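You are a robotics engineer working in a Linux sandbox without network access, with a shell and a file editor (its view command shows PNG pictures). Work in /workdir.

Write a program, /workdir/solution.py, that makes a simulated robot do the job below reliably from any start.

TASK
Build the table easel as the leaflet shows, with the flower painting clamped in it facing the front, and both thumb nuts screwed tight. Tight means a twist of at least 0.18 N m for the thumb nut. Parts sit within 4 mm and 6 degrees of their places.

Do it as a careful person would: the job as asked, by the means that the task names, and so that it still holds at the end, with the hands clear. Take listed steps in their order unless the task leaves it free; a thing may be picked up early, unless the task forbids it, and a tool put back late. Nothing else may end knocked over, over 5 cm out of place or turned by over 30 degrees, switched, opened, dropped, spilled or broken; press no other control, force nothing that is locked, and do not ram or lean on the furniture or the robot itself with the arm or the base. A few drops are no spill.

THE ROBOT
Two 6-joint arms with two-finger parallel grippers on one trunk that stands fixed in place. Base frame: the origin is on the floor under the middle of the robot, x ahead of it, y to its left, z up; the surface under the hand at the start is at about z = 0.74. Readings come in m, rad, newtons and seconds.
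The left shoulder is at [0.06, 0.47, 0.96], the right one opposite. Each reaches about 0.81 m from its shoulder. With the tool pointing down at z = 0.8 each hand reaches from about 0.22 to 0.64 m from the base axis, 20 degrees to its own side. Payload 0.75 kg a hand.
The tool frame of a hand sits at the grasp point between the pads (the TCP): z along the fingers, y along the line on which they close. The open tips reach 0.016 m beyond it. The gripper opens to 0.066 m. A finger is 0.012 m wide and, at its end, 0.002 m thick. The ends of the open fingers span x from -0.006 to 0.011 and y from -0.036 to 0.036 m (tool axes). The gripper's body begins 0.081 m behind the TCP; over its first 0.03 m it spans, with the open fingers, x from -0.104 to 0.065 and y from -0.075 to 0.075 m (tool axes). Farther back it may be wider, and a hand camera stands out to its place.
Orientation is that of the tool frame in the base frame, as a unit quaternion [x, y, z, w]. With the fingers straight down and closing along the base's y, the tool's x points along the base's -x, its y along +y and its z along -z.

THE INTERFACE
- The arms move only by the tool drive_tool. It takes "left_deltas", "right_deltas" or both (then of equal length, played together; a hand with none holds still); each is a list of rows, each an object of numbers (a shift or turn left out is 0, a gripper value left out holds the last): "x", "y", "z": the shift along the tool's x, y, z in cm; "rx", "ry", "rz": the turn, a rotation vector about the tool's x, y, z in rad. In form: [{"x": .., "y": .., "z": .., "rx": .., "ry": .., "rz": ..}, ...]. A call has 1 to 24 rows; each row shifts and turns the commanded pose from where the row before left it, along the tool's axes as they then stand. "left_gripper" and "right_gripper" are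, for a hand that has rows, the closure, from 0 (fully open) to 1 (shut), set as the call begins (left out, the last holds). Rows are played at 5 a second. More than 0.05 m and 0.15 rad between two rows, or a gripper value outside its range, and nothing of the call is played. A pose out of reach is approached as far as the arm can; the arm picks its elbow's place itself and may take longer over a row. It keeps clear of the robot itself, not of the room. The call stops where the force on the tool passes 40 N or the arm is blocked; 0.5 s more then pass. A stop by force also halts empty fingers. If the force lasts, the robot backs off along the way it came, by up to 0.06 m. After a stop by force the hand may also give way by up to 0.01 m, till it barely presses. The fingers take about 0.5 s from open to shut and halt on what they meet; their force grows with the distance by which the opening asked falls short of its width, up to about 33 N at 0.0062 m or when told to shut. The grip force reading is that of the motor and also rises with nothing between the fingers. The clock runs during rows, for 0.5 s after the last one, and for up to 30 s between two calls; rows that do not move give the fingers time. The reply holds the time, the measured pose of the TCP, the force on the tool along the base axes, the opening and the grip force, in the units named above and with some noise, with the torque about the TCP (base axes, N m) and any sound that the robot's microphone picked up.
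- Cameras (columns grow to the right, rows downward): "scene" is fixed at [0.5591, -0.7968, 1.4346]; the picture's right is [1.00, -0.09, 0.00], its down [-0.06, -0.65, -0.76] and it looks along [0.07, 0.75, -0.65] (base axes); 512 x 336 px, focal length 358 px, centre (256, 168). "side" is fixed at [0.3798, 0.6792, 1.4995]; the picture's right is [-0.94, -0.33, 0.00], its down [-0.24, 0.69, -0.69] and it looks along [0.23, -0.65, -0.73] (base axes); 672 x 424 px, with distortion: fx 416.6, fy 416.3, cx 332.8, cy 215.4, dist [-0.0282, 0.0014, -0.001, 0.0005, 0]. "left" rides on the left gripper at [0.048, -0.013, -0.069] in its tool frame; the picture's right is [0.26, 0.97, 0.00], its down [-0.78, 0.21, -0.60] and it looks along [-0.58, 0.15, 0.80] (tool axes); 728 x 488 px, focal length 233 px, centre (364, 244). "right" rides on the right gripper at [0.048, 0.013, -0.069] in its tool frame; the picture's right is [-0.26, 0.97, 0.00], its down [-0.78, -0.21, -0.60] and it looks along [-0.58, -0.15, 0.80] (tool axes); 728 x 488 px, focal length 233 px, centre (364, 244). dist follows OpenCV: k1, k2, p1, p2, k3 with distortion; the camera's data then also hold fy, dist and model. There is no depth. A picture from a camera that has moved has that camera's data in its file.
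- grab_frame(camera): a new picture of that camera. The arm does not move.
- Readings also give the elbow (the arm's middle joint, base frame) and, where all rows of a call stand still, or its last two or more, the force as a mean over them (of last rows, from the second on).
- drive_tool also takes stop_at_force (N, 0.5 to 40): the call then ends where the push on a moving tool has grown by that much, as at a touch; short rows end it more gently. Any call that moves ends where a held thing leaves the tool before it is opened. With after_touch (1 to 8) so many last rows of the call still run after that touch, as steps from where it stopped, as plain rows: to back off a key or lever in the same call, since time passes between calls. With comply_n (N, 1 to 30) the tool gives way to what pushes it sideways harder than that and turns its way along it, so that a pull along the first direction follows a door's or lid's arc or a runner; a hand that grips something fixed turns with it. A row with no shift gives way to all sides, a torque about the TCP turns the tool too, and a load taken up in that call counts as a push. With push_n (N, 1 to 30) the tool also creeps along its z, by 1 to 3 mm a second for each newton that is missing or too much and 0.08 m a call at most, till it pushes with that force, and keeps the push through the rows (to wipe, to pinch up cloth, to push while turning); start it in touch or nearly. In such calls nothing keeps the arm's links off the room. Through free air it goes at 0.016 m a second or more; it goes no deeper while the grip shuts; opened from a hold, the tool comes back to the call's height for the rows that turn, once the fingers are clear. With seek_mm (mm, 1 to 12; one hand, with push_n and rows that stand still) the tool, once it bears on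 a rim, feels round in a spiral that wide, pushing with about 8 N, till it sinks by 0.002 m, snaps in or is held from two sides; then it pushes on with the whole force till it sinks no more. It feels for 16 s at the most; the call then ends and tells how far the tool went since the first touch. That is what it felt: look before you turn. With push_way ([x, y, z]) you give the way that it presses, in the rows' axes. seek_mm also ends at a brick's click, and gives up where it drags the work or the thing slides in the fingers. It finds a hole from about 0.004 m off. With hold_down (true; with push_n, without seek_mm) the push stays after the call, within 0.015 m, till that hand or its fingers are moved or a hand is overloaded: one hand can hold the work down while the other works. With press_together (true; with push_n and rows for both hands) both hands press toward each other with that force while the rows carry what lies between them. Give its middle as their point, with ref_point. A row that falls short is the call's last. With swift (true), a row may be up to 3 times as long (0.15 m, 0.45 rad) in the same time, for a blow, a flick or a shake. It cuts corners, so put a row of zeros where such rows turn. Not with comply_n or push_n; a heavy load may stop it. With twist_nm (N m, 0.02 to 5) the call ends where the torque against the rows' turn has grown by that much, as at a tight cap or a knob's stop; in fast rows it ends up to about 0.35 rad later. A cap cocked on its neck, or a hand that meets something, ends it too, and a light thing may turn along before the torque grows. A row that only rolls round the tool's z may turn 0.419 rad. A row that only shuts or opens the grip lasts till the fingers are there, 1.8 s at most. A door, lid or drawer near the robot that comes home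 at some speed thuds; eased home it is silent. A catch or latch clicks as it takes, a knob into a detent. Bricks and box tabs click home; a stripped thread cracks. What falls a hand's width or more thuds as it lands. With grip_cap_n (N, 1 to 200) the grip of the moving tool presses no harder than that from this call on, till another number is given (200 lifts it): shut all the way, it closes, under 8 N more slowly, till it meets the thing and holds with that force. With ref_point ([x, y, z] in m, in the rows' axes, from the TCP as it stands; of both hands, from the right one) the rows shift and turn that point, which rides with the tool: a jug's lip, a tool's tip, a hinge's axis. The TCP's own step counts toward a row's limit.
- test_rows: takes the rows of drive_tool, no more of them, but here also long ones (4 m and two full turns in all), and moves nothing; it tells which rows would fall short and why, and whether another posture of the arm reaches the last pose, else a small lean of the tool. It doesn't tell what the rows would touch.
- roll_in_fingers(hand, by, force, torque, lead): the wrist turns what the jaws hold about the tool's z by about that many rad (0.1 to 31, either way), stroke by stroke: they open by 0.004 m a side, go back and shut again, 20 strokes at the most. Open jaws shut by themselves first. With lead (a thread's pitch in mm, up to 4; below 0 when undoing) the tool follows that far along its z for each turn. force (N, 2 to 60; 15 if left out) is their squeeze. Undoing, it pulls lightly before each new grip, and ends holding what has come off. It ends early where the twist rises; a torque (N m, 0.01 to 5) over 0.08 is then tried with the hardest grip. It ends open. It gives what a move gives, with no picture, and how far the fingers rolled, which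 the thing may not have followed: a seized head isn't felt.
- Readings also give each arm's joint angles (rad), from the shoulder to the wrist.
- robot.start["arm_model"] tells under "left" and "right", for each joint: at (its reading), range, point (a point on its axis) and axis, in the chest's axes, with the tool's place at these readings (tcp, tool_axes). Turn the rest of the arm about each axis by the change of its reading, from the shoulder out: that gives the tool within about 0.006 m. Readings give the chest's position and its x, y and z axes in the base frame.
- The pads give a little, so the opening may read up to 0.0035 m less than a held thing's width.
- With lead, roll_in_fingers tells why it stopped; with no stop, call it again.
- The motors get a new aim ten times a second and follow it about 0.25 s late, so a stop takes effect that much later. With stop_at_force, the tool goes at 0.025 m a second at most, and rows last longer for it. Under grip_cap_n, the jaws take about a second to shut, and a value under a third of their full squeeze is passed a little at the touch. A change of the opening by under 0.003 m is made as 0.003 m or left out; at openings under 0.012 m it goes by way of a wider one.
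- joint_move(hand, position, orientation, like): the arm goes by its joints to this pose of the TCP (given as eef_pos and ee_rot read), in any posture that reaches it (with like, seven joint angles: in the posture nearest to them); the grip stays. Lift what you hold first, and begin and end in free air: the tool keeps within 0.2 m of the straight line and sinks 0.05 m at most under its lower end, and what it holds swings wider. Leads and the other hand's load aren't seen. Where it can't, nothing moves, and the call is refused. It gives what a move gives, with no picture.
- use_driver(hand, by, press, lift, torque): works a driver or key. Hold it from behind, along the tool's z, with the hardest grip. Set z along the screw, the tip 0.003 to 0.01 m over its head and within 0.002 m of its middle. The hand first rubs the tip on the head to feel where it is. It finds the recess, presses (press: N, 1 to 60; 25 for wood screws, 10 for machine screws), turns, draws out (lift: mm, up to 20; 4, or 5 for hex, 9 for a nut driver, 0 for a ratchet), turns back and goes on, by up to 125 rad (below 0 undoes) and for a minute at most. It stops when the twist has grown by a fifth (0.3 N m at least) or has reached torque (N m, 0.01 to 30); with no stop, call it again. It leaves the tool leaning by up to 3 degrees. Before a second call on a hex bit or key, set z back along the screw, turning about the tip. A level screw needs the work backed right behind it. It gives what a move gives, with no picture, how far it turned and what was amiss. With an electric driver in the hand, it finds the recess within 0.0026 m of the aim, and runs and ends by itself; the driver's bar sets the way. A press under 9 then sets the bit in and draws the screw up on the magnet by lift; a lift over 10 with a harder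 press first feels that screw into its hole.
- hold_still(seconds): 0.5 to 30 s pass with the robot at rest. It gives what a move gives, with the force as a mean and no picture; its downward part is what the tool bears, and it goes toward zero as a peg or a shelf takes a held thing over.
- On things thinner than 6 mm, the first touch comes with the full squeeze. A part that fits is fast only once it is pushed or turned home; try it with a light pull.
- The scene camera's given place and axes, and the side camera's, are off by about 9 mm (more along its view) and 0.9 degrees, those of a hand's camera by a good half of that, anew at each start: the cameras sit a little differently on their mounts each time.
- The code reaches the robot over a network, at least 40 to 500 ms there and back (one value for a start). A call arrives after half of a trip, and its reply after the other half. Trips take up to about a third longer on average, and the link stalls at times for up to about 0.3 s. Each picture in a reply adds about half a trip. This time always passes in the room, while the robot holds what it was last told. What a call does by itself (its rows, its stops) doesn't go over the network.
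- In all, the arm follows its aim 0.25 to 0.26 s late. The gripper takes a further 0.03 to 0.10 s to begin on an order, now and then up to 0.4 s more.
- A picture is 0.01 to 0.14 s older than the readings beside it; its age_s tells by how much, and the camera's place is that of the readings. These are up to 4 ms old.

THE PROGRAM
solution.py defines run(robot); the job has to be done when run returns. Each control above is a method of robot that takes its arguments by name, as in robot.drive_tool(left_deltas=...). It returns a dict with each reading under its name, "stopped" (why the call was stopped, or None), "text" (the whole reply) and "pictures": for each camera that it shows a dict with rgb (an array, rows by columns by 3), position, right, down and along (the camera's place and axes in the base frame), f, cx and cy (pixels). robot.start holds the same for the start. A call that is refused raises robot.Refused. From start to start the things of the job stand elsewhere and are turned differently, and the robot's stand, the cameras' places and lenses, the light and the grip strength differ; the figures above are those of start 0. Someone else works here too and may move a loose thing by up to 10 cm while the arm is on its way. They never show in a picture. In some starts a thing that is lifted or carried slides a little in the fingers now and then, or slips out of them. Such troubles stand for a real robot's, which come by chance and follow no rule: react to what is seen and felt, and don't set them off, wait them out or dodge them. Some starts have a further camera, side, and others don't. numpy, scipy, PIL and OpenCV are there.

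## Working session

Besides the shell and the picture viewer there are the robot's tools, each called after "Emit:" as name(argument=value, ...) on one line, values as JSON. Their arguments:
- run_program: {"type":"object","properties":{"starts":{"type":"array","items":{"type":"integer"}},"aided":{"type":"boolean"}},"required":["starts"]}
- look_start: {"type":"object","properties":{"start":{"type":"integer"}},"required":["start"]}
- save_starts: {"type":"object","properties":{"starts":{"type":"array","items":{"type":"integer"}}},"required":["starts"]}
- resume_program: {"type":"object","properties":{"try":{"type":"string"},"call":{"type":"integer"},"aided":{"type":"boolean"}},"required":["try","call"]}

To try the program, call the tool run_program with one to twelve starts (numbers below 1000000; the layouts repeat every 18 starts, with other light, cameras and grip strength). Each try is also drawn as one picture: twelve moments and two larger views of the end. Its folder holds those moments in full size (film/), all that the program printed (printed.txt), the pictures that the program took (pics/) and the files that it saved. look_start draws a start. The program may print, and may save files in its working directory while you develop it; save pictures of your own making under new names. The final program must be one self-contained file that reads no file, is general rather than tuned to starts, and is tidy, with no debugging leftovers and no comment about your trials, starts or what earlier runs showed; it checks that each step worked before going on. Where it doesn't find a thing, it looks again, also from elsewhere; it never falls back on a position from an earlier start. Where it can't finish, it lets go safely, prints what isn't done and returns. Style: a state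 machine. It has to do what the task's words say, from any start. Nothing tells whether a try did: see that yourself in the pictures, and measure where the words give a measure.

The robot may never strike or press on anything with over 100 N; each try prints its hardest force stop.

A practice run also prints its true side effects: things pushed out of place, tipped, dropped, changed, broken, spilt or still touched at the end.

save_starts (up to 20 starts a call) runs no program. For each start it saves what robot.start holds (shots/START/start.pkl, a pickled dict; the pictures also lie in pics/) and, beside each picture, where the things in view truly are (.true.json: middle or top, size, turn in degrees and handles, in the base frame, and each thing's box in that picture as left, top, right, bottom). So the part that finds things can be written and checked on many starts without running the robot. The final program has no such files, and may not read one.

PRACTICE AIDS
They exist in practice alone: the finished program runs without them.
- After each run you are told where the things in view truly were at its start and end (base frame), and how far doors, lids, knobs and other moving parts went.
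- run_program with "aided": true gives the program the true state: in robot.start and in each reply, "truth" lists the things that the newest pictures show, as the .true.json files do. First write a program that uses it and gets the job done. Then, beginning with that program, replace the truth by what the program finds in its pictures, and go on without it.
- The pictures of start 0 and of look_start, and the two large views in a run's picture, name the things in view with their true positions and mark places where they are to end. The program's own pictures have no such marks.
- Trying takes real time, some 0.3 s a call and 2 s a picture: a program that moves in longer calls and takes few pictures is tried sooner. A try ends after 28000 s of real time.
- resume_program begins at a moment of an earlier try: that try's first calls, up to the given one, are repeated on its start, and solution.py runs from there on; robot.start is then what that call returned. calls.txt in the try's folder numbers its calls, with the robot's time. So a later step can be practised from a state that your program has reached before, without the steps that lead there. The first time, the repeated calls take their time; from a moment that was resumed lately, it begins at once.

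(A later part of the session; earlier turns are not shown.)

```bash
cd /workdir && cat src/f_parts.py src/h_look.py
```

```text
# ---------------------------------------------------------------- the kit (mm; x to the back, y to the left, z up)

SPAN = 60  # from the easel's middle to each upright


def slotted(x, half_length, z, hole, middle=0):
    """A bar along y with a rectangular hole for each upright."""
    near, far = max(x[0], middle - hole[0]), middle + hole[0]
    inner, outer = SPAN - hole[1], SPAN + hole[1]
    sides = [box(part, (-half_length, half_length), z) for part in ((x[0], near), (far, x[1])) if part[0] < part[1]]
    return sides + [box((near, far), y, z) for y in ((-half_length, -outer), (-inner, inner), (outer, half_length))]


BASE = Shape([box((-75, 65), (-100, 100), (0, 21))] + slotted((-20, 20), 100, (21, 51), (7.15, 11.15)))
UPRIGHT = Shape([stack([(0, 5.2, 9.2), (3, 7, 11), (225.3, 7, 11), (232, 3.6, 7.5)]),
                 rod([(232, 2.8), (253.5, 2.8), (255, 1.6)], STEEL),
                 rod([(-7.02, 2.9), (7.02, 2.9)], HOLE, (0, 67), axis=0)])
PIN = Shape([rod([(0, 1.5), (2.5, 2.6), (18, 2.6)], STEEL), rod([(18, 6.5), (32.4, 6.5), (34, 5.3)], RED)], 0.5 * MM)
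LEDGE = Shape(slotted((-33, 18), 105, (0, 14), (7.45, 11.45)) + slotted((-6, 18), 105, (14, 26), (7.45, 11.45))
              + [box((-33, -24.5), (-105, 105), (14, 26))])
PAINTING = Shape([box((-7.5, 7.5), (-85, 85), (0, 120), WHITE)])
CLAMP = Shape(slotted((-33, 18), 83, (6, 18), (7.4, 11.4)) + slotted((-5.8, 18), 83, (0, 6), (7.4, 11.4))
              + [box((-33, -28.2), (-83, 83), (0, 6))])
RAIL = Shape([box((-11, 11), (-83, 83), (0, 14))]
             + [rod([(-0.02, 3.3), (14.02, 3.3)], HOLE, (0, s * SPAN)) for s in (-1, 1)])
NUT = Shape([rod([(0, 12.7), (1.5, 14.3), (14.3, 14.3), (17, 11.7)], KNOB, sides=32)], 0.5 * MM)
UPRIGHT_BOARD = Shape([box((-100, 100), (-140, 140), (0, 8), BOARD), box((-85, -45), (25, 135), (8, 28))]
                      + [box((-15, 95), (y - 5, y + 5), (8, 16)) for y in (-70, 90)])
RAIL_BOARD = Shape([box((-122, 122), (-115, 115), (0, 8), BOARD)]
                   + [box((x - 4, x + 4), (y - 8, y + 8), (8, 26)) for x in (92.5, 117.5) for y in (-60, 60)])
IN_HOLDER = pose(np.array([105, 0, 8]) * MM)  # the painting on the rail board

FLAT, ON_FRONT, ON_SIDE, OVERTURNED = np.eye(4), turn(Y, np.pi / 2), turn(X, np.pi / 2), turn(Y, np.pi)


def spins(count):
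    return [turn(Z, 2 * np.pi * k / count) for k in range(count)]


def grips(points, closing, width, middle=0, axis=1):
    """Places for the fingers; one is the poorer the farther it lies from the middle of the part's long axis."""
    return [(point, closing, width, abs(point[axis] - middle) / 60) for point in points]


class Fit:
    """How a part goes home, in mm.

    Short of home by way it is clear of everything, at mouth it must be within gate of its line, and once it is depth
    farther in it is guided. The hand's aim may lead it by push. It cannot be pushed farther than to seat.
    """

    def __init__(self, way, mouth, depth, gate, push, seat=0):
        self.way, self.mouth, self.depth, self.gate, self.push = np.array([way, mouth, depth, gate, push]) * MM
        self.seat = seat * MM


class Part(Body):
    """A thing of the job: what it looks like, how it can lie, where it can be held and which turns leave it alike.

    Once built it sits on a side of the easel, still out from home, and twisted by one of those turns.
    A loose part may be sure (just seen from nearby), lodged (stuck on its way home) or lost (last is where it was).
    """

    def __init__(self, name, shape, material, rests, grips=(), alike=spins(1), fit=None):
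        super().__init__(name, shape)
        self.material, self.rests, self.grips, self.alike = material, rests, grips, np.array(alike)
        self.halves = 1 if shape in (RAIL, PAINTING) else 2
        self.fit, self.built, self.side, self.out, self.twist = fit, False, 0, 0.0, np.eye(4)
        self.play = (0.2, 0.2, 0.2, 0.3, 0.3, 0.5) if shape is UPRIGHT else (0.7, 0.7, 0.7, 1, 1, 0.7)
        self.sure, self.lodged, self.last, self.origin, self.hunches, self.seen = False, False, None, None, [], -np.inf

    def lose(self):
        self.last = self.last if self.T is None else self.middle()
        self.T, self.built, self.sure, self.lodged = None, False, False, False

    def radius(self):
        return norm(self.shape.high - self.shape.low) / 2


class World:
    def __init__(self):
        self.base = Part('base', BASE, WOOD, [FLAT], grips([(0, y, 38) for y in (-84, -35, 0, 35, 84)], X, 40))
        self.boards = [Part('upright board', UPRIGHT_BOARD, BOARD, [FLAT]),
                       Part('rail board', RAIL_BOARD, BOARD, [FLAT])]
        holds = [hold for closing, width in ((Y, 22), (X, 14))
                 for hold in grips([(0, 0, z) for z in (110, 130, 150, 170)], closing, width, 120, 2)]
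        self.uprights = [Part('upright', UPRIGHT, WOOD, [ON_FRONT, ON_SIDE], holds, spins(2), Fit(43.5, 43.5, 5, 1.6, 12))
                         for _ in range(2)]
        self.pins = [Part('stop pin', PIN, RED, [ON_FRONT, FLAT, OVERTURNED], grips([(0, 0, 27)], Y, 13), spins(36),
                          Fit(18, 18, 3, 1.2, 3)) for _ in range(2)]
        holds = grips([(-7.5, y, 14) for y in (-92, -84, 0, 84, 92)], X, 51)
        self.ledge = Part('ledge', LEDGE, WOOD, [FLAT], holds, fit=Fit(181.5, 158.5, 8, 2.5, 8))
        holds = grips([(0, y, 105) for y in (0, 25, -25, 78, -78)], X, 15)
        self.painting = Part('painting', PAINTING, WHITE, [FLAT], holds, fit=Fit(12, 12, 4, 2.0, 5))
        holds = grips([(-7.5, y, 11) for y in range(-75, 76, 15)], X, 51)
        self.clamp = Part('clamp', CLAMP, WOOD, [FLAT], holds, fit=Fit(53.5, 30.5, 8, 2.5, 8))
        holds = grips([(0, y, 10) for y in range(-75, 76, 15)], X, 22)
        self.rail = Part('head rail', RAIL, WOOD, [FLAT], holds, spins(2), Fit(23, 23, 4, 1.3, 6))
        self.nuts = [Part('thumb nut', NUT, KNOB, [FLAT, OVERTURNED, ON_FRONT], grips([(0, 0, 11)], Y, 28.4), spins(36),
                          Fit(9, 9, 1, 1.2, 3, seat=6.2)) for _ in range(2)]
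        self.parts = [self.base, self.painting, self.boards[0], self.ledge, self.clamp, *self.uprights, self.rail,
                      self.boards[1], *self.pins, *self.nuts]
        self.home = None  # the base's pose at the start

    def worktop(self):
        """Corners of the part of the table that the kit takes up."""
        return np.vstack([apply(self.home, BASE.corners)] + [b.corners() for b in self.boards if b.T is not None])

    def easel(self):
        return [self.base] + [p for p in self.parts if p.built]

    def rebuild(self):
        """Put the built parts where the base's pose says."""
        for part in sorted(self.easel()[1:], key=lambda p: p not in self.uprights):
            part.T = None if self.base.T is None else self.place(part, part.side, part.out) @ part.twist

    def easel_slacks(self, doubt, unsure=None):
        """The easel may shift on the table, and each built part has a little play in its place."""
        base, easel = self.base, self.easel()
        flat = pose([*base.T[:2, 3], TABLE_Z], about(2, heading(base.T[:3, 0])))
        slacks = [Slack(easel, (2 * doubt, 2 * doubt, 1.5, 0.3, 0.3, doubt), anchor=flat)]
        for part in easel[1:]:
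            play = (1.5, 1.5, 5, 2, 2, 2) if part is unsure else part.play
            home = self.place(part, part.side, part.out) @ part.twist
            slacks.append(Slack([part], play, part.T @ inv(part.twist), home))
        return slacks

    def known(self):
        return [p for p in self.parts if p.T is not None]

    def overlaps(self, part):
        """Whether the part's middle lies within another thing."""
        return any(p.shape.distance(apply(inv(p.T), [part.middle()]))[0] < -1 * MM
                   for p in self.known() if p is not part)

    def room(self, part, T):
        """The least distance from a part at pose T to the loose things."""
        return min((min(p.shape.distance(apply(inv(p.T) @ T, part.shape.hull)).min(),
                        part.shape.distance(apply(inv(T) @ p.T, p.shape.hull)).min())
                    for p in self.known() if p is not part and not p.built), default=1.0)

    def floor(self, points, but):
        """The height of what lies under some points."""
        above = points.mean(0) + 10 * Z
        below = [p for p in self.known() if p is not but and p.T[2, 3] < TABLE_Z + 0.04]
        return max(TABLE_Z, above[2] - cast(below, above, unit(points - above))[0].min())

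    def lay(self, part, xy, R):
        """Set a part's pose to rest, turned by R, with its middle over xy."""
        part.T = pose(R=R)
        part.T = shifted(part.T, np.r_[xy, 0] - part.middle())
        long = np.linalg.svd(part.shape.corners - part.shape.corners.mean(0))[2][0]
        line = part.middle() + np.linspace(-0.4, 0.4, 41)[:, None] * (R @ long) * np.ptp(part.shape.corners @ long)
        floor = TABLE_Z if part is self.base or part in self.boards else self.floor(line, part)
        part.T = shifted(part.T, Z * (floor - part.corners()[:, 2].min()))

    def between_uprights(self, height):
        """The frame midway between the uprights, so many mm above their feet."""
        a, b = sorted((apply(u.T, Z * height * MM) for u in self.uprights), key=lambda p: p @ self.base.T[:3, 1])
        y = unit(b - a)
        x = unit(np.cross(y, sum(u.T[:3, 2] for u in self.uprights)))
        return pose((a + b) / 2, np.column_stack([x, y, np.cross(x, y)]))

    def upright_at(self, side):
        """The pose of the built upright on one side (1 left, -1 right), with its x to the back."""
        T = max((u.T for u in self.uprights if u.built), key=lambda T: side * T[:3, 3] @ self.base.T[:3, 1])
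        return T @ turn(Z, np.pi * (T[:3, 0] @ self.base.T[:3, 0] < 0))

    def place(self, part, side, out=0.0):
        """A part's pose when it is still out (in m) short of home on its way in."""
        if part in self.uprights:
            return self.base.T @ pose(np.array([0, side * SPAN, 7.5]) * MM + Z * out)
        if part in self.pins:
            return self.upright_at(side) @ pose(np.array([11, 0, 67]) * MM - X * out, about(1, -np.pi / 2))
        if part in self.nuts:
            return self.upright_at(side) @ pose(Z * (246 * MM + out))
        if part is self.painting:
            high = out / MM  # it comes from the front, and its foot slides down the uprights into the channel
            back = 1.6 * ramp(high, 3, 9) - 2 * max(high - 19, 0) - 15.5
            return self.between_uprights(87.5 + high) @ pose(X * back * MM, about(1, -2.5 * DEG * ramp(high, 0, 8)))
        return self.between_uprights({self.ledge: 73.5, self.clamp: 201.5, self.rail: 232}[part] + out / MM)


# ---------------------------------------------------------------- looking

def square(middle, half):
    return middle + half * np.array([[0, 0, 0], [1, 1, 0], [1, -1, 0], [-1, 1, 0], [-1, -1, 0]])


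class Eyes:
    """Takes the hand cameras to where they see something."""

    def __init__(self, robot):
        self.robot, self.world = robot, World()
        self.arms = self.left, self.right = [Arm(side, robot, self.world) for side in ('left', 'right')]
        self.left.other, self.right.other = self.right, self.left
        self.dice = np.random.default_rng(0)

    def vantages(self, arm, points, distance, toward, spread, cost=None, room=20 * MM, but=(), floor=0.0):
        """Joint angles from which the camera sees points past its fingers, the best first."""
        points, count, dice = np.atleast_2d(points), 4000, self.dice
        ways = unit(unit(toward) + spread * dice.normal(size=(count, 3)) * dice.random((count, 1)))
        across = unit(np.cross(ways, dice.normal(size=(count, 3))))
        spots = about(0, -dice.uniform(0.2, 0.6, count)) @ about(1, dice.normal(0, 0.12, count))
        ranges = distance * dice.uniform(0.9, 1.4, count)
        cameras = np.tile(np.eye(4), (count, 1, 1))
        cameras[:, :3, :3] = np.stack([across, np.cross(-ways, across), -ways], axis=-1) @ spots
        cameras[:, :3, 3] = points.mean(0) + ways * ranges[:, None]
        tools = cameras @ inv(arm.mount)
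        Q, margin = arm.chain.solve(tools)
        lens = arm.lens
        pixels = lens.project((points - cameras[:, None, :3, 3]) @ cameras[:, :3, :3])[0]
        fingers = cover(lens, [(b.T, s) for b in arm.gripper(inv(arm.mount))[:2] for s in b.shape.solids], 21)
        hidden = ~lens.inside(pixels, 25) | (sample(fingers.astype(np.uint8), pixels) > 0)
        costs = (1 - ways @ unit(toward)) * 3 / max(spread, 0.3) + 2 * ranges / distance + 4 * hidden.mean(1)
        costs += 0.25 * np.linalg.norm((Q - arm.q) * [1.5, 1.5, 1.5, 1, 1, 0.6], axis=1) if cost is None else cost(Q)
        order = [k for k in np.argsort(costs) if margin[k] > 0.08 and tools[k, 2, 3] > floor]
        bodies = [b for b in self.world.known() + arm.other.gripper(arm.other.T) if b not in but]
        for k in order[:400]:
            sight = points - cameras[k, :3, 3]
            free = cast(bodies, cameras[k, :3, 3], unit(sight))[0] > np.linalg.norm(sight, axis=1) - 10 * MM
            if free.mean() > 0.74 and arm.clearance(Q[k])[0] >= room:
                yield Q[k]

    def look(self, arm, *wishes, **more):
        """A view from the best vantage that has a free way to it, or None."""
        for q in islice(self.vantages(arm, *wishes, **more), 3):
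            corners = arm.route(q)
            if corners:
                arm.travel(q, corners)
                return arm.view()
        return None

    def park(self, arm):
        """Take an arm out of the other one's way, with an empty hand wide open."""
        if norm(arm.rest - arm.q) > 0.1:
            arm.travel(arm.rest)
        if not arm.held and arm.opening < FULL_OPENING - 5 * MM:
            arm.set_jaws(FULL_OPENING)

    def varied_views(self, arm, point, distance, count, earlier=(), floor=0.0):
        """Views of a point from postures as unlike each other as can be."""
        views = list(earlier)
        for _ in range(count):
            taken = np.array([v.reading for v in views] + [arm.reading])

            def sameness(Q):
                return -2.0 * np.minimum(cdist(Q * [2, 2, 2, 1, 1, 0.7], taken * [2, 2, 2, 1, 1, 0.7]).min(1), 1.6)

            toward = Z + 0.6 * unit((arm.chain.shoulder - point) * [1, 1, 0])
            view = self.look(arm, square(point, 0.08), distance, toward, 0.8, sameness, but=[self.world.base],
                             floor=floor)
            views += [view] if view else []
        return views[len(earlier):]

    def update(self, views):
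        for view in views:
            view.T = view.arm.chain.tool(view.reading + view.arm.offset) @ view.arm.mount
            view.riders, view.gain = view.arm.gripper(inv(view.arm.mount))[:2], view.arm.gain
            view.__dict__.pop('image', None)

    def sight_base(self, view, doubt):
        """The camera's pose in the base's frame, with its spread, or None."""
        base, rest = self.world.base, self.world.base.T
        hunt([view], Slack([base], doubt, view.T), [base])
        slack = Slack([base], (15, 5), view.T)
        share, points = fit([view], [base], [slack], self.world.known(), (12, 8, 6, 4, 3, 2))[base]
        seen, base.T = inv(base.T) @ view.T, rest
        return (view, seen, slack.spread) if share > 0.6 and points > 60 else None

    def calibrate(self):
        """Find the base, and from it and the fingers where the cameras and the hands truly are."""
        base, views, mounts = self.world.base, [], {}
        for arm in self.arms:
            self.park(arm)
        for middle in ([0.52, 0, TABLE_Z], [0.55, 0.15, TABLE_Z], [0.55, -0.15, TABLE_Z]):
            for arm in self.arms:
                views += self.varied_views(arm, np.array(middle), 0.32, 3, floor=TABLE_Z + 0.2)
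                self.park(arm)
                own = [v for v in views if v.arm is arm]
                arm.gain = white_balance(own)
                self.update(own)
                mounts[arm] = fit_mount(arm, own)
                arm.mount = mounts[arm][0]
            self.update(views)
            if any(search(base, [view], self.world, around(np.array(middle), 0.4)) for view in views[::-1]):
                break
        else:
            raise Trouble('the base is nowhere in view')
        self.world.lay(base, base.middle()[:2], about(2, heading(base.T[:3, 0])))
        for doubt in ((6, 2.5), (3, 0.8), None, (2, 0.5)):
            if doubt is None:
                for arm in self.arms:
                    views += self.varied_views(arm, base.middle(), 0.24, 3, [v for v in views if v.arm is arm],
                                               floor=TABLE_Z + 0.15)
                    self.park(arm)
                continue
            sightings = [s for s in (self.sight_base(view, doubt) for view in views) if s]
            errors = calibrate(self.arms, mounts, sightings, base)
            self.update(views)
        for arm in self.arms:
            if sum(s[0].arm is arm and error < 6 for s, error in zip(sightings, errors)) < 3:
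                raise Trouble(f'the {arm.side} camera\'s views of the base do not agree')
        return views

    def nearest(self, point):
        return min(self.arms, key=lambda arm: norm(arm.chain.shoulder - point))

    def look_down(self, arm, point, half, distance, count=2, floor=0.075, but=()):
        """Views of a patch from above, from different sides."""
        back = unit((arm.chain.shoulder - point) * [1, 1, 0])
        aside = self.dice.uniform(0.6, 1.3) * self.dice.choice([-1, 1])
        views = [self.look(arm, square(point, half), distance, Z + 0.6 * about(2, angle) @ back, 0.3, but=but,
                           floor=TABLE_Z + floor) for angle in (aside, -aside, 0)[:count]]
        return [view for view in views if view]

    def account(self, views, margin):
        """Search the views for what is missing, within a margin of the kit and of where it last was."""
        world, painting, board = self.world, self.world.painting, self.world.boards[1]
        reach = np.min([np.linalg.norm(AREA - arm.chain.shoulder[:2], axis=-1) for arm in self.arms], axis=0) < 0.72
        for part in [p for p in world.parts[1:] if p.T is None]:
            large = part.last is None and (part is painting or part in world.boards)
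            area = around(np.vstack([world.worktop()] + [part.last] * (part.last is not None)), 0.35 if large else margin)
            least = 0.35 if part in world.boards else 0.5 if margin < 0.06 else 0.6
            if not search(part, views, world, reach & area, part.T, least) and large:
                return
            if part is painting and part.T is not None:
                if painted(part, -1, views, world) is False or painted(part, 1, views, world):
                    part.T = part.T @ turn(Z, np.pi)
                if large and board.T is None:
                    board.T = part.T @ inv(IN_HOLDER)

    def sight_easel(self, view):
        """Fit the easel in a view, from where it was and after a wider search. Says whether it shows well."""
        world, results = self.world, []
        for doubt in (0, 2, 4):
            if doubt:
                hunt([view], world.easel_slacks(doubt)[0], world.known())
            shares = fit([view], world.easel(), world.easel_slacks(2), world.known(), (7, 5, 3, 2, 2)).values()
            results.append((sum(s * n for s, n in shares) / (sum(n for _, n in shares) + 10), [p.T for p in world.easel()]))
            if results[-1][0] > 0.75:
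                break
        log('sight', [round(float(r[0]), 2) for r in results])  # dev
        share, poses = max(results, key=lambda r: r[0])
        for part, T in zip(world.easel(), poses):
            part.T = T
        return share > 0.5

    def find_easel(self, arm):
        """Look at the base and set the easel's pose. Gives how far that has changed, as a step in the room."""
        world, base, before = self.world, self.world.base, self.world.base.T
        for attempt in range(3):
            spot = apply(before, [-0.02, 0, 0.03])
            toward = Z - before[:3, 0] * 0.8 + 0.4 * unit(arm.chain.shoulder - spot) + 0.2 * self.dice.normal(size=3)
            view = self.look(arm, square(spot, 0.07), 0.22 + 0.05 * attempt, toward, 0.3, but=world.easel(),
                             floor=TABLE_Z + 0.13)
            for wide in (False, True) if view else ():
                if wide:
                    base.T = None
                    world.rebuild()
                    if not search(base, [view], world, around(spot, 0.15)):
                        continue
                    world.lay(base, base.middle()[:2], about(2, heading(base.T[:3, 0])))
                    world.rebuild()
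                if self.sight_easel(view):
                    log('easel', mm(base.T), mm(inv(before) @ base.T))  # dev
                    return base.T @ inv(before)
            base.T = before
            world.rebuild()
        raise Trouble('the base is not to be seen')
```

```bash
cd /workdir && cat src/i_plan.py src/j_hands.py
```

```text
# ---------------------------------------------------------------- planning grasps

PADS = np.array([3.65, 0, 11]) * MM  # where the finger tips bear, in the tool's frame
HOVER, LIFT, NOTCH = 6 * MM, 30 * MM, 7.5 * DEG


class Grasp:
    """A tool pose T in a part's frame, with the width that it spans and how poor a hold it gives.

    Fingers that come at a lean turn the part as they shut; seated is the tool's pose after that.
    """

    def __init__(self, seated, width, cost=0.0, lean=0.0):
        self.seated, self.width, self.cost, self.lean = seated, width, cost + abs(lean) / 2, lean
        self.T = seated @ pose(PADS) @ turn(X, lean * DEG) @ pose(-PADS)


def grasps(part, leans=(0,)):
    out = []
    for point, closing, width, cost in part.grips:
        for y in (closing, -closing):
            for angle in np.arange(0, 360, 7.5) * DEG:
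                z = rot(y * angle) @ np.roll(closing, 1)
                R = np.column_stack([np.cross(y, z), y, z])
                out += [Grasp(pose(np.array(point) * MM - R @ PADS, R), width * MM, cost, lean) for lean in leans]
    return out


def line(T, shift, step=12 * MM):
    """Poses from T to T moved by shift."""
    count = int(norm(shift) / step) + 2
    return np.array([shifted(T, shift * k) for k in np.linspace(0, 1, count)])


def awkwardness(arm, tools):
    """The cost of ways (rows of tool poses): an arm is clumsy near its limits, stretched, or with a straight wrist."""
    Q, margin = arm.chain.solve(tools)
    cost = 3 * ramp(margin, 0.08, 0) ** 2 + 2 * ramp(Q[..., 2], 1.1, 0.5) ** 2 + ramp(Q[..., 4], 0.6, 0.2) ** 2
    lowest = (tools[..., 2, :3] @ HOUSING_BALLS[:, :3].T - HOUSING_BALLS[:, 3]).min(-1) + tools[..., 2, 3]
    fair = (margin.min(-1) > 0.005) & (lowest.min(-1) > TABLE_Z) & (np.abs(np.diff(Q, axis=-2)).max((-1, -2)) < 1.2)
    return np.where(fair, cost.max(-1), np.inf)


def cramp(room):
    return np.inf if room < 1 * MM else 3 * ramp(room, 8 * MM, 1 * MM) ** 2


def way_out(arm, T, opening, ignore=(), length=35 * MM):
    """The shift that takes the open hand off T with the most room, and that room."""
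    best, back = (None, -np.inf), -T[:3, 2]
    for way in (back, unit(back + Z), Z):
        Q, margin = arm.chain.solve(line(T, way * length, 7 * MM))
        if margin.min() > 0:
            room = arm.clearance(Q, opening, ignore, load=False, other=False, enough=9 * MM).min()
            if room > best[1] + 0.5 * MM:
                best = way * length, room
            if room > 8 * MM or room < -4 * MM and way is back and arm.clearance(Q[0], opening, ignore, False, False) < 0:
                break
    return best


def gape(grasp):
    return min(grasp.width + 16 * MM, FULL_OPENING)


def ways_to(arm, part, path, holds):
    """For each grasp and each turn that leaves the part alike: the tool's way along the part's path, and its cost."""
    tools = np.array(path)[None, None] @ part.alike[None, :, None] @ np.array(holds)[:, None, None]
    return tools, awkwardness(arm, tools)


def roomiest(arm, part, grasp, tools, costs, resting):
    """The cheapest of some ways with room for the hand; each way begins where the hand is open. Cost and number."""
    best, ignore = (np.inf, None), () if resting else [part]
    opening = gape(grasp) if resting else min(grasp.width + 8 * MM, FULL_OPENING)
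    for k in np.argsort(costs)[:18]:
        if costs[k] >= best[0]:
            break
        room = way_out(arm, tools[k, 0], opening, ignore)[1]
        if room > 1 * MM:
            Q = arm.chain.solve(tools[k, 1:])[0]
            room = min(room, arm.clearance(Q, grasp.width, [part], False, False, 9 * MM).min())
        best = min(best, (costs[k] + cramp(room), k), key=lambda b: b[0])
    return best


def plan(arms, part, path, leans=(0,), extra=lambda arm, tools: 0):
    """The best arm and grasp to take a part from where it lies along a path (listed from its end), or None."""
    holds, options, best = grasps(part, leans), [], (np.inf, None)
    for arm in arms:
        picks = ways_to(arm, part, line(part.T, Z * LIFT, LIFT), [g.T for g in holds])
        places = ways_to(arm, part, path, [g.seated for g in holds])
        costs = places[1] + extra(arm, places[0])
        for k, grasp in enumerate(holds):
            options.append((grasp.cost + picks[1][k].min() + costs[k].min(), arm, grasp,
                            picks[0][k], picks[1][k], places[0][k], costs[k]))
    for bound, arm, grasp, pick_tools, pick_costs, place_tools, place_costs in sorted(options, key=lambda o: o[0]):
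        if bound >= best[0]:
            break
        cost, pick = roomiest(arm, part, grasp, pick_tools, pick_costs, True)
        if cost + grasp.cost + place_costs.min() < best[0]:
            more, place = roomiest(arm, part, grasp, place_tools, place_costs, False)
            if grasp.cost + cost + more < best[0]:
                best = grasp.cost + cost + more, (arm, grasp, pick, place)
    return best


def resting_places(world, part, dice):
    """Poses at which the part would lie level and free, on the boards or on the table between them."""
    inside = around(world.worktop(), 5 * MM)
    eye = world.worktop().mean(0) + 30 * Z
    rays = unit(np.c_[AREA[inside], np.full(inside.sum(), TABLE_Z)] - eye)
    heights = np.zeros(inside.shape, np.float32)
    others = [p for p in world.known() if p is not part]
    heights[inside] = np.maximum(eye[2] + rays[:, 2] * cast(others, eye, rays)[0], TABLE_Z)
    corners = apply(part.rests[0], part.shape.corners)
    foot, half = np.r_[(corners.min(0) + corners.max(0))[:2] / 2, corners[:, 2].min()], np.ptp(corners, axis=0)[:2] / 2
    places = []
    for yaw in heading(world.home[:3, 0]) + np.arange(0, 360, 7.5) * DEG:
        out = footprint(half, yaw, 8 * MM).max(-1)
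        core = footprint(np.minimum(half, 0.7 * half.max() + 8 * MM), yaw, 8 * MM).max(-1)
        top = cv2.dilate(heights, (out < 7 * MM).astype(np.uint8))
        bottom = cv2.erode(heights, (core < 4 * MM).astype(np.uint8))
        cells = np.argwhere((top - bottom < 2.5 * MM) & (np.abs(top - TABLE_Z) < 12 * MM))
        for i, j in dice.permutation(cells)[:12]:
            spot = np.r_[AREA[i, j], (top[i, j] + bottom[i, j]) / 2]
            places.append(pose(spot, about(2, yaw)) @ pose(-foot) @ part.rests[0])
    return np.array(places).reshape(-1, 4, 4)


def costs_at(places, arm, part, grasp):
    tools = places[:, None] @ part.alike @ grasp.T
    return awkwardness(arm, np.stack([tools, tools + pose(Z * LIFT) - np.eye(4)], axis=2)).min(1)


def linking_costs(places, arms, part, path, resting):
    """For each resting place, about what it costs to move the part between there and a path with one grasp."""
    holds, least = grasps(part), np.full(len(places), np.inf)
    for arm in arms:
        tools, costs = ways_to(arm, part, path, [g.T for g in holds])
        order = [k for k in np.argsort(costs.min(1)) if costs[k].min() < np.inf]
        for k in order[::len(order) // 120 + 1]:
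            cost = holds[k].cost + roomiest(arm, part, holds[k], tools[k], costs[k], resting)[0]
            if cost < np.inf:
                least = np.minimum(least, cost + costs_at(places, arm, part, holds[k]))
    return least


def sweep(arm, nut, hold):
    """The longest stroke with which a hand can turn a nut clockwise: tool poses in the nut's frame."""
    middle = heading(nut.T[:3, 3] - arm.chain.shoulder) - heading((nut.T @ hold)[:3, 2])
    stroke = np.array([turn(Z, middle - a) @ hold for a in np.arange(-16, 17) * NOTCH])
    tools = nut.T @ stroke
    Q = arm.chain.solve(tools)[0]
    good = awkwardness(arm, np.stack([tools[:-1], tools[1:]], axis=1)) < 2
    good &= np.abs(np.diff(Q, axis=0)).max(1) < 0.4
    if good.any():
        good[good] = arm.clearance(Q[1:][good], 42 * MM, [nut], False, False, 9 * MM) > 2.5 * MM
    first, last = max(np.flatnonzero(np.diff(np.r_[0, good, 0])).reshape(-1, 2), key=np.ptp, default=(0, 0))
    return stroke[first:last + 1]


def pokes():
    """Poses of a shut hand whose foremost corner bears on a pin's head, in the upright's frame, and their costs."""
    tip, poses, costs = np.array([(x, y, 16) for x in (-1.2, 8.5) for y in (-1.8, 1.8)]) * MM, [], []
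    for yaw, pitch, roll in np.mgrid[-27:28:9, 2:19:4, -90:91:15].reshape(3, -1).T * DEG:
        R = about(2, yaw) @ about(1, pitch) @ about(0, roll) @ np.column_stack([-Z, Y, X])
        ends = tip @ R.T
        foremost = ends[ends[:, 0] > ends[:, 0].max() - 0.3 * MM].mean(0)
        for low in (0, 1.2, 2.4):
            poses.append(pose(np.array([-23, 0, 67 - low]) * MM - foremost, R))
            costs.append(0.5 * low + 3 * abs(yaw))
    return np.array(poses), np.array(costs)


# ---------------------------------------------------------------- taking and placing

class Hands(Eyes):
    """Grasps parts and brings them home, with the other hand's camera as a second eye."""

    def reach(self, arm, part, grasp, doubt):
        """Bring the open hand round a part, looking on the way."""
        out = way_out(arm, part.T @ grasp.T, gape(grasp))[0]
        arm.set_jaws(gape(grasp))
        arm.travel(arm.chain.solve(shifted(part.T @ grasp.T, out))[0])
        for share, sigma in ((0.5, (3, 3, 1.2, 1, 1, doubt)), (0.0, (1.5, 1.5, 0.8, 0.7, 0.7, 1))):
            before = part.middle()  # dev
            view = arm.view()
            match = confirm(part, view, self.world, sigma)
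            log('reach', part.name, round(match, 2), (part.middle() - before) / MM, gap(shifted(part.T @ grasp.T, out * (1 if share else 0.5)), arm.T) / UNITS)  # dev
            snap('reach', [view], self.world, 2, at=part.T @ grasp.T @ [*PADS, 1], half=150)  # dev
            if match < 0.4:
                raise Trouble(f'the {part.name} is no longer where it was')
            goal = shifted(part.T @ grasp.T, out * share)
            arm.slide(goal, 6 * MM)
            arm.settle(goal, (1.5, 1.5) if share else (1.2, 0.8, 1.0, 1.5, 1.5, 1.5))
        log('at grasp', gap(goal, arm.T) / UNITS)  # dev

    def shut(self, arm, part, grasp, **options):
        arm.set_jaws(0, 6, **options)
        log('shut', arm.opening / MM, self.robot.last[arm.side + '_grip_force'])  # dev
        if not -5 * MM < arm.opening - grasp.width < (4 + abs(grasp.lean) / 2) * MM:
            raise Trouble(f'the fingers shut to {arm.opening / MM:.0f} mm on the {part.name}')
        arm.hold(part)

    def in_fingers(self, arm, doubt=1.0):
        """The slack of a held part: the fingers centre it between them, but it may slide and swing there."""
        pads, part = arm.T @ pose(PADS), arm.held
        spot = apply(inv(part.T), pads[:3, 3])
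        if len(part.alike) > 2:
            across, middle = unit(part.T[:3, :3].T @ pads[:3, 1] * [1, 1, 0]), np.zeros(3)
        else:
            across, middle = self.grasp.seated[:3, 1], apply(self.grasp.seated, PADS)
        centred = pose(spot + across * ((middle - spot) @ across), part.T[:3, :3].T @ pads[:3, :3])
        centred[:3, :3] = rot(np.cross(centred[:3, 1], across)) @ centred[:3, :3]
        return Slack([part], (doubt, 0.3, doubt, 1.2, 2 * doubt, 1.0), pads, pads @ inv(centred))

    def find_in_fingers(self, arm, views):
        """Fit the held part where it was, and where a wide search puts it; keep the clearly better of the two."""
        part, known, results = arm.held, self.world.known(), []
        for doubt in (1, 4):
            if doubt > 1:
                hunt(views, self.in_fingers(arm, doubt), known)
            share, points = fit(views, [part], [self.in_fingers(arm, 1)] + jitter(views, 1), known)[part]
            results.append((share - 0.12 * (doubt > 1), part.T))
            if share > 0.75:
                break
        before = arm.grip  # dev
        share, part.T = max(results, key=lambda r: r[0])
        arm.hold(part)
        log('hold', [round(float(r[0]), 2) for r in results], points, mm(pose(-PADS) @ arm.grip @ inv(before) @ pose(PADS)))  # dev
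        return share

    def let_go(self, arm, part, extra=8 * MM):
        arm.hold(None)
        arm.set_jaws(min(arm.opening + extra, FULL_OPENING))
        out = way_out(arm, arm.T, arm.opening, [part])[0]
        arm.slide(shifted(arm.T, Z * 30 * MM if out is None else out), 5 * MM)

    def watch(self, arm, views, doubt=1.0, unsure=None):
        """Fit the easel and the held part in pictures, this hand's first. Gives the share of each one's edges found."""
        part, world = arm.held, self.world
        slacks = world.easel_slacks(doubt, unsure) + [Slack([v], (2, 0.4)) for v in views[1:]]
        slacks += [self.in_fingers(arm, doubt)] if part else []
        shares = fit(views, world.easel() + [part] * bool(part), slacks, world.known(), (7, 5, 3, 2, 2))
        if part and shares[part][0] < 0.6 and doubt > 1:
            self.find_in_fingers(arm, views)
        arm.hold(part)
        return shares

    def locate(self, part, views):
        """Fit a built part with little trust in its place. Gives how well it matches, and its error in mm and degrees."""
        share, points = self.watch(views[0].arm, views, 1.0, part)[part]
        error = gap(inv(self.world.place(part, part.side, part.out)) @ part.T @ inv(part.twist), np.eye(4))
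        error[2] += part.out
        match = share * min(1, 0.3 + filled(part, views, self.world))
        log('locate', part.name, part.side, match, points, error / UNITS)  # dev
        return match, error / UNITS * [1, 1, 1, 1, 1, len(part.alike) <= 2]

    def second_eye(self, arm, point, axis):
        """Take the other hand's camera to see a point from across this hand's line of sight."""
        other = arm.other
        sight = unit((arm.T @ arm.mount)[:3, 3] - point)
        home = unit((other.chain.shoulder - point) * [1, 1, 0])
        across = unit(np.cross(axis, sight))
        across *= np.sign(across @ home)
        toward = unit(across + 0.7 * home + 0.5 * axis + 0.25 * Z)
        points = point + 4 * MM * np.array([[0, 0, 0], across, -across, axis, 3 * axis])
        return any(self.look(other, points, distance, toward, spread, but=[arm.held], floor=TABLE_Z + 0.07)
                   for distance, spread in ((0.13, 0.6), (0.18, 0.7), (0.26, 0.8)))
```

```bash
cd /workdir && cat src/k_place.py
```

```text
# ---------------------------------------------------------------- states: from the table to the easel

class Placing(Hands):
    """States that work on self.part with self.arm; each names the state that follows."""

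    def way_in(self, part, side):
        """The part's poses from home to where it hovers, clear of everything."""
        length = part.out if part.lodged else part.fit.way + HOVER + 10 * MM
        return [self.world.place(part, side, out) for out in np.linspace(part.fit.seat, length, int(length / 0.02) + 2)]

    def mouths(self, part):
        """Where the part first meets the easel."""
        points = [(0, 0, 0)] if self.side else [(0, y * MM, 0) for y in (-SPAN, SPAN)]
        return apply(self.world.place(part, self.side, part.fit.mouth), points)

    def blindness(self, part):
        """A cost for ways on which the hand's own camera misses the mouths; chance varies the choice after trouble."""
        def cost(arm, tools):
            cameras = tools[:, :, -1] @ arm.mount
            local = (self.mouths(part) - cameras[..., None, :3, 3]) @ cameras[..., :3, :3]
            pixels, depth = arm.lens.project(local)
            unseen = 1 - np.mean(arm.lens.inside(pixels, 20) & (depth > 0), axis=-1)
            return 1.5 * unseen + 0.7 * self.troubles * self.dice.random((len(tools), 1))
        return cost

    def direct_plan(self, part):
        for leans in ((0,), (0, -4, 4, -8, 8, -12, 12, -16, 16)):
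            cost, best = plan(self.arms, part, self.way_in(part, self.side), leans, self.blindness(part))
            if cost < 5 or len(part.alike) > 2:
                break
        return cost, best

    def stopovers(self, part):
        """Places to put the part down, and about what it costs to bring it home from each."""
        places = resting_places(self.world, part, np.random.default_rng(self.troubles))
        places = np.vstack([places, [part.origin]]) if part is self.arm.held else places
        return places, linking_costs(places, self.arms, part, self.way_in(part, self.side), False)

    def stopover_plan(self, part):
        """A plan to move the part to a place from which one grasp brings it home."""
        places, onward = self.stopovers(part)
        hither, best = linking_costs(places, self.arms, part, line(part.T, Z * LIFT, LIFT), True), (np.inf, None)
        for k in np.argsort(onward + hither)[:6]:
            if onward[k] + hither[k] < best[0] - 1:
                cost, option = plan(self.arms, part, line(places[k], Z * LIFT, LIFT))
                best = min(best, (cost + onward[k], option), key=lambda b: b[0])
        return best

    def spot(self):
        """Look at the part from nearby before going for it."""
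        part, radius = self.part, self.part.radius()
        self.park(self.arm.other)
        views = self.look_down(self.arm, part.middle(), 0.5 * radius, 0.12 + radius, 2, but=[part])
        part.last, before = part.middle(), part.T
        part.sure = search(part, views, self.world, around(part.last, 0.03), part.T, 0.5)
        log('spot', part.name, part.worth, part.sure and (part.middle() - part.last) / MM, part.sure and np.arccos(np.clip(part.T[:3, 2] @ before[:3, 2], -1, 1)) / DEG)  # dev
        snap('spot', views, self.world, 2, at=part.last, half=100 if radius < 0.05 else 200)  # dev
        self.views = views
        return 'choose'

    def take(self):
        arm, part = self.arm, self.part
        part.sure = False
        self.park(arm.other)
        self.reach(arm, part, self.grasp, 2)
        self.shut(arm, part, self.grasp, grip_cap_n=10 if self.grasp.lean else 200)
        if part.lodged:
            home = self.world.place(part, self.side, part.out)
            self.twist = max(part.alike, key=lambda twist: np.trace(inv(home @ twist) @ part.T))
            part.lodged, self.engaged, self.second = False, True, False
            return 'insert'
        part.origin = part.T
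        arm.slide(shifted(arm.T, Z * LIFT), 4 * MM)
        if self.grasp.lean:
            arm.set_jaws(0, grip_cap_n=200)
            part.T = part.T @ self.grasp.T @ inv(self.grasp.seated)
            arm.hold(None)
            arm.hold(part)
        if len(part.alike) <= 2:
            self.find_in_fingers(arm, [arm.view()])
        return 'set_down' if self.stopover else 'carry'

    def set_down(self):
        """Put the held part where a new grasp can bring it home."""
        arm, part = self.arm, self.part
        held = Grasp(inv(arm.grip), arm.opening)
        places, onward = self.stopovers(part)
        for k in np.argsort(costs_at(places, arm, part, held) + np.minimum(onward, 20))[:40]:
            tools, costs = ways_to(arm, part, line(places[k], Z * LIFT, 10 * MM), [held.T])
            twist = roomiest(arm, part, held, tools[0], costs[0], False)[1]
            if twist is not None:
                break
        else:
            raise Trouble(f'there is no place to put the {part.name} down')
        log('set down', part.name, mm(places[k]), onward[k])  # dev
        self.park(arm.other)
        arm.travel(arm.chain.solve(tools[0, twist, -1])[0])
        goal = tools[0, twist, 0]
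        arm.slide(shifted(goal, Z * 4 * MM), 5 * MM)
        arm.settle(shifted(goal, Z * 4 * MM), (2, 1.5))
        arm.slide(shifted(goal, -Z * 1.5 * MM), 2 * MM, False)
        self.let_go(arm, part)
        return 'choose'

    def carry(self):
        arm, part, world = self.arm, self.part, self.world
        self.park(arm.other)
        view, before = arm.other.view(), world.base.T
        match = refit(world.base, [view], world, (4, 4, 2, 0.5, 0.5, 2), True) if shown(view, world.base, world) > 0.5 else 1
        log('glance', match, (world.base.T - before)[:3, 3] / MM)  # dev
        moved, world.base.T = norm((world.base.T - before)[:2, 3]) > 10 * MM, before
        if match < 0.4 or moved:
            self.note_easel(arm.other)
            self.park(arm.other)
        held = Grasp(inv(arm.grip), arm.opening)
        tools, costs = ways_to(arm, part, self.way_in(part, self.side), [held.T])
        cost, k = roomiest(arm, part, held, tools[0], (costs + self.blindness(part)(arm, tools))[0], False)
        if k is None:
            raise Trouble(f'the {part.name} cannot be brought home as it lies in the fingers')
        self.twist = part.alike[k]
        log('carry', cost, k, arm.chain.solve(tools[0, k, -1])[0] / DEG)  # dev
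        arm.travel(arm.chain.solve(tools[0, k, -1])[0])
        arm.claim = list(arm.chain.solve(tools[0, k, ::2])[0])
        mouth = min(self.mouths(part), key=lambda p: norm(p - arm.other.chain.shoulder))
        self.second = self.second_eye(arm, mouth, world.place(part, self.side)[:3, 2])
        arm.claim = []
        return 'align'

    def note_easel(self, arm):
        """Find the easel anew. If it has jumped, someone else has moved it, and its home has gone along."""
        step = self.find_easel(arm)
        if norm(self.world.base.T[:3, 3] - apply(inv(step), self.world.base.T[:3, 3])) > 20 * MM:
            self.world.home = step @ self.world.home

    def tool_for(self, out):
        return self.world.place(self.part, self.side, out) @ self.twist @ inv(self.arm.grip)

    def offset(self):
        """How far the held part is from home, in the axes of its place."""
        home = self.world.place(self.part, self.side) @ self.twist
        out = (self.part.T[:3, 3] - home[:3, 3]) @ home[:3, 2]
        there = self.world.place(self.part, self.side, out)
        d = gap(inv(there) @ self.part.T @ inv(self.twist), np.eye(4))
        d[2] = out
        return d

    def both_views(self):
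        return [self.arm.view()] + ([self.arm.other.view()] if self.second else [])

    def see(self, doubt=1.0):
        views = self.both_views()
        shares = self.watch(self.arm, views, doubt)
        log('see', self.offset() / UNITS, ' '.join('%s%d/%d' % (b.name[:2], 100 * s, n) for b, (s, n) in shares.items() if n), round(self.arm.opening / MM, 1))  # dev
        snap('see', views, self.world, 3, at=self.part.T[:3, 3] if self.side else self.mouths(self.part).mean(0), half=110 if self.side else 240)  # dev
        return self.offset()

    def advance(self, step, free=False):
        """One short step along the way in. The joints stay loaded, which keeps the next step true."""
        arm, before = self.arm, self.offset()[2]
        arm.follow([arm.chain.solve(self.tool_for(before - step))[0]], False, ease=False)
        if not arm.halt and (free or (before - self.offset()[2]) / step > 0.7):
            arm.lead.learn(*arm.lesson)
        log('  in', round((before - step) / MM, 1), self.offset() / UNITS, self.arm.force)  # dev
        return self.offset()

    def align(self):
        hover = self.part.fit.way + HOVER
        self.see(2.0)
        for _ in range(3):
            self.arm.settle(self.tool_for(hover), (1.5, 1.5, 2, 1, 1, 1.5), self.world.place(self.part, self.side, hover))
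            if norm((self.offset() - self.see(1.5))[:3]) < 0.7 * MM:
                break
        return 'enter'

    def enter(self):
        """Run up to the mouth in short steps, and push on only if the run ends on the line."""
        fit, d, self.engaged = self.part.fit, self.offset(), True
        for run in range(12):
            for _ in range(30):
                if d[2] > fit.mouth + 1.7 * MM:
                    d = self.advance(np.clip((d[2] - fit.mouth) / 3, 2 * MM, 6 * MM), True)
            if norm(d[:2]) < fit.gate:
                push = 2 * MM
                for _ in range(int(fit.push / MM)):
                    before, d = d[2], self.advance(push)
                    push = min(push + 2 * MM * (before - d[2] < push / 2), fit.push)
                    if d[2] < fit.mouth - fit.depth - 0.5 * MM:
                        break
                if self.see()[2] < fit.mouth - fit.depth + 0.5 * MM:
                    return 'insert'
            self.arm.slide(self.tool_for(fit.mouth + HOVER + 2 * MM), free=False)
            d = self.see() if run % 3 == 2 else self.offset()
        raise Trouble(f'the {self.part.name} does not enter')

    def insert(self):
        fit, left = self.part.fit, self.offset()[2] - self.part.fit.seat
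        push, stalls, seen = 3 * MM, 0, left
        for _ in range(150):
            before, left = left, self.advance(min(push, left + 3 * MM))[2] - fit.seat
            stalls = stalls + 1 if before - left < 0.4 * MM and (push >= fit.push or left < 2 * MM) else 0
            push = min(push + 2 * MM, fit.push if before - left < push / 2 else min(fit.push, 6 * MM))
            if seen - left > 13 * fit.depth or seen > 6 * MM > left or stalls == 2 and left > 2 * MM:
                seen = left = self.see()[2] - fit.seat
            if left < -1 * MM or stalls > 2:
                break
        self.arm.follow([self.arm.q], False)
        if left > 3 * MM:
            raise Trouble(f'the {self.part.name} sticks {left / MM:.0f} mm short of its place')
        return 'release'

    def withdraw(self):
        """Draw the held part back out along its way in."""
        clear = self.part.fit.way + HOVER
        for _ in range(40):
            if self.offset()[2] > clear:
                self.engaged = False
                return
            self.advance(-6 * MM)
        raise Trouble(f'the {self.part.name} does not come back out')

    def release(self):
        self.let_go(self.arm, self.part)
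        return 'check'

    def check(self):
        """See whether the part has come home, has lodged on its way, or is gone."""
        part, world, self.engaged = self.part, self.world, False
        part.built, part.side, part.twist, part.out = True, self.side, self.twist, part.fit.seat
        world.rebuild()

        def home():
            return match > 0.45 and np.all(np.abs(error - [0, 0, part.fit.seat / MM, 0, 0, 0]) < [3, 3, 2.5, 4, 4, 4])

        views = self.both_views()
        match, error = self.locate(part, views)
        snap('check', views, world, 3, at=part.middle(), half=110 if self.side else 240)  # dev
        if not home():
            world.rebuild()
            views, results = self.face(part), []
            for part.out in np.arange(part.fit.seat, part.fit.mouth + 1 * MM, 5 * MM):
                world.rebuild()
                results.append((*self.locate(part, views), part.T))
                if results[-1][0] > 0.7:
                    break
            match, error, part.T = max(results, key=lambda r: r[0])
            part.out = part.fit.seat
            snap('recheck', views, world, 2)  # dev
        if home():
            self.steps.pop(0)
            self.troubles, self.lost = 0, 0
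        elif match > 0.45:
            part.built, part.lodged, part.sure, part.out = False, True, True, max(error[2] * MM, part.fit.seat + 1 * MM)
        else:
            part.lose()
        self.park(self.arm.other)
        self.park(self.arm)
        if not home():
            raise Trouble(f'the {part.name} is not in its place')
        return 'choose'

    def face(self, part):
        """Views of a built part from the front left and the front right."""
        views, front = [], -self.world.base.T[:3, 0]
        for arm in sorted(self.arms, key=lambda arm: arm is not self.arm):
            self.park(arm.other)
            aside = self.world.base.T[:3, 1] * np.sign(arm.chain.shoulder[1])
            toward = front + 0.6 * aside + Z * (0.1 if part in self.world.pins else 0.6)
            spot = part.middle() + 0.008 * front
            views.append(self.look(arm, spot, 0.14 + part.radius(), toward, 0.4, but=[part], floor=TABLE_Z + 0.06))
        if not any(views):
            raise Trouble(f'no camera gets a view of the {part.name}')
        return [view for view in views if view]
```

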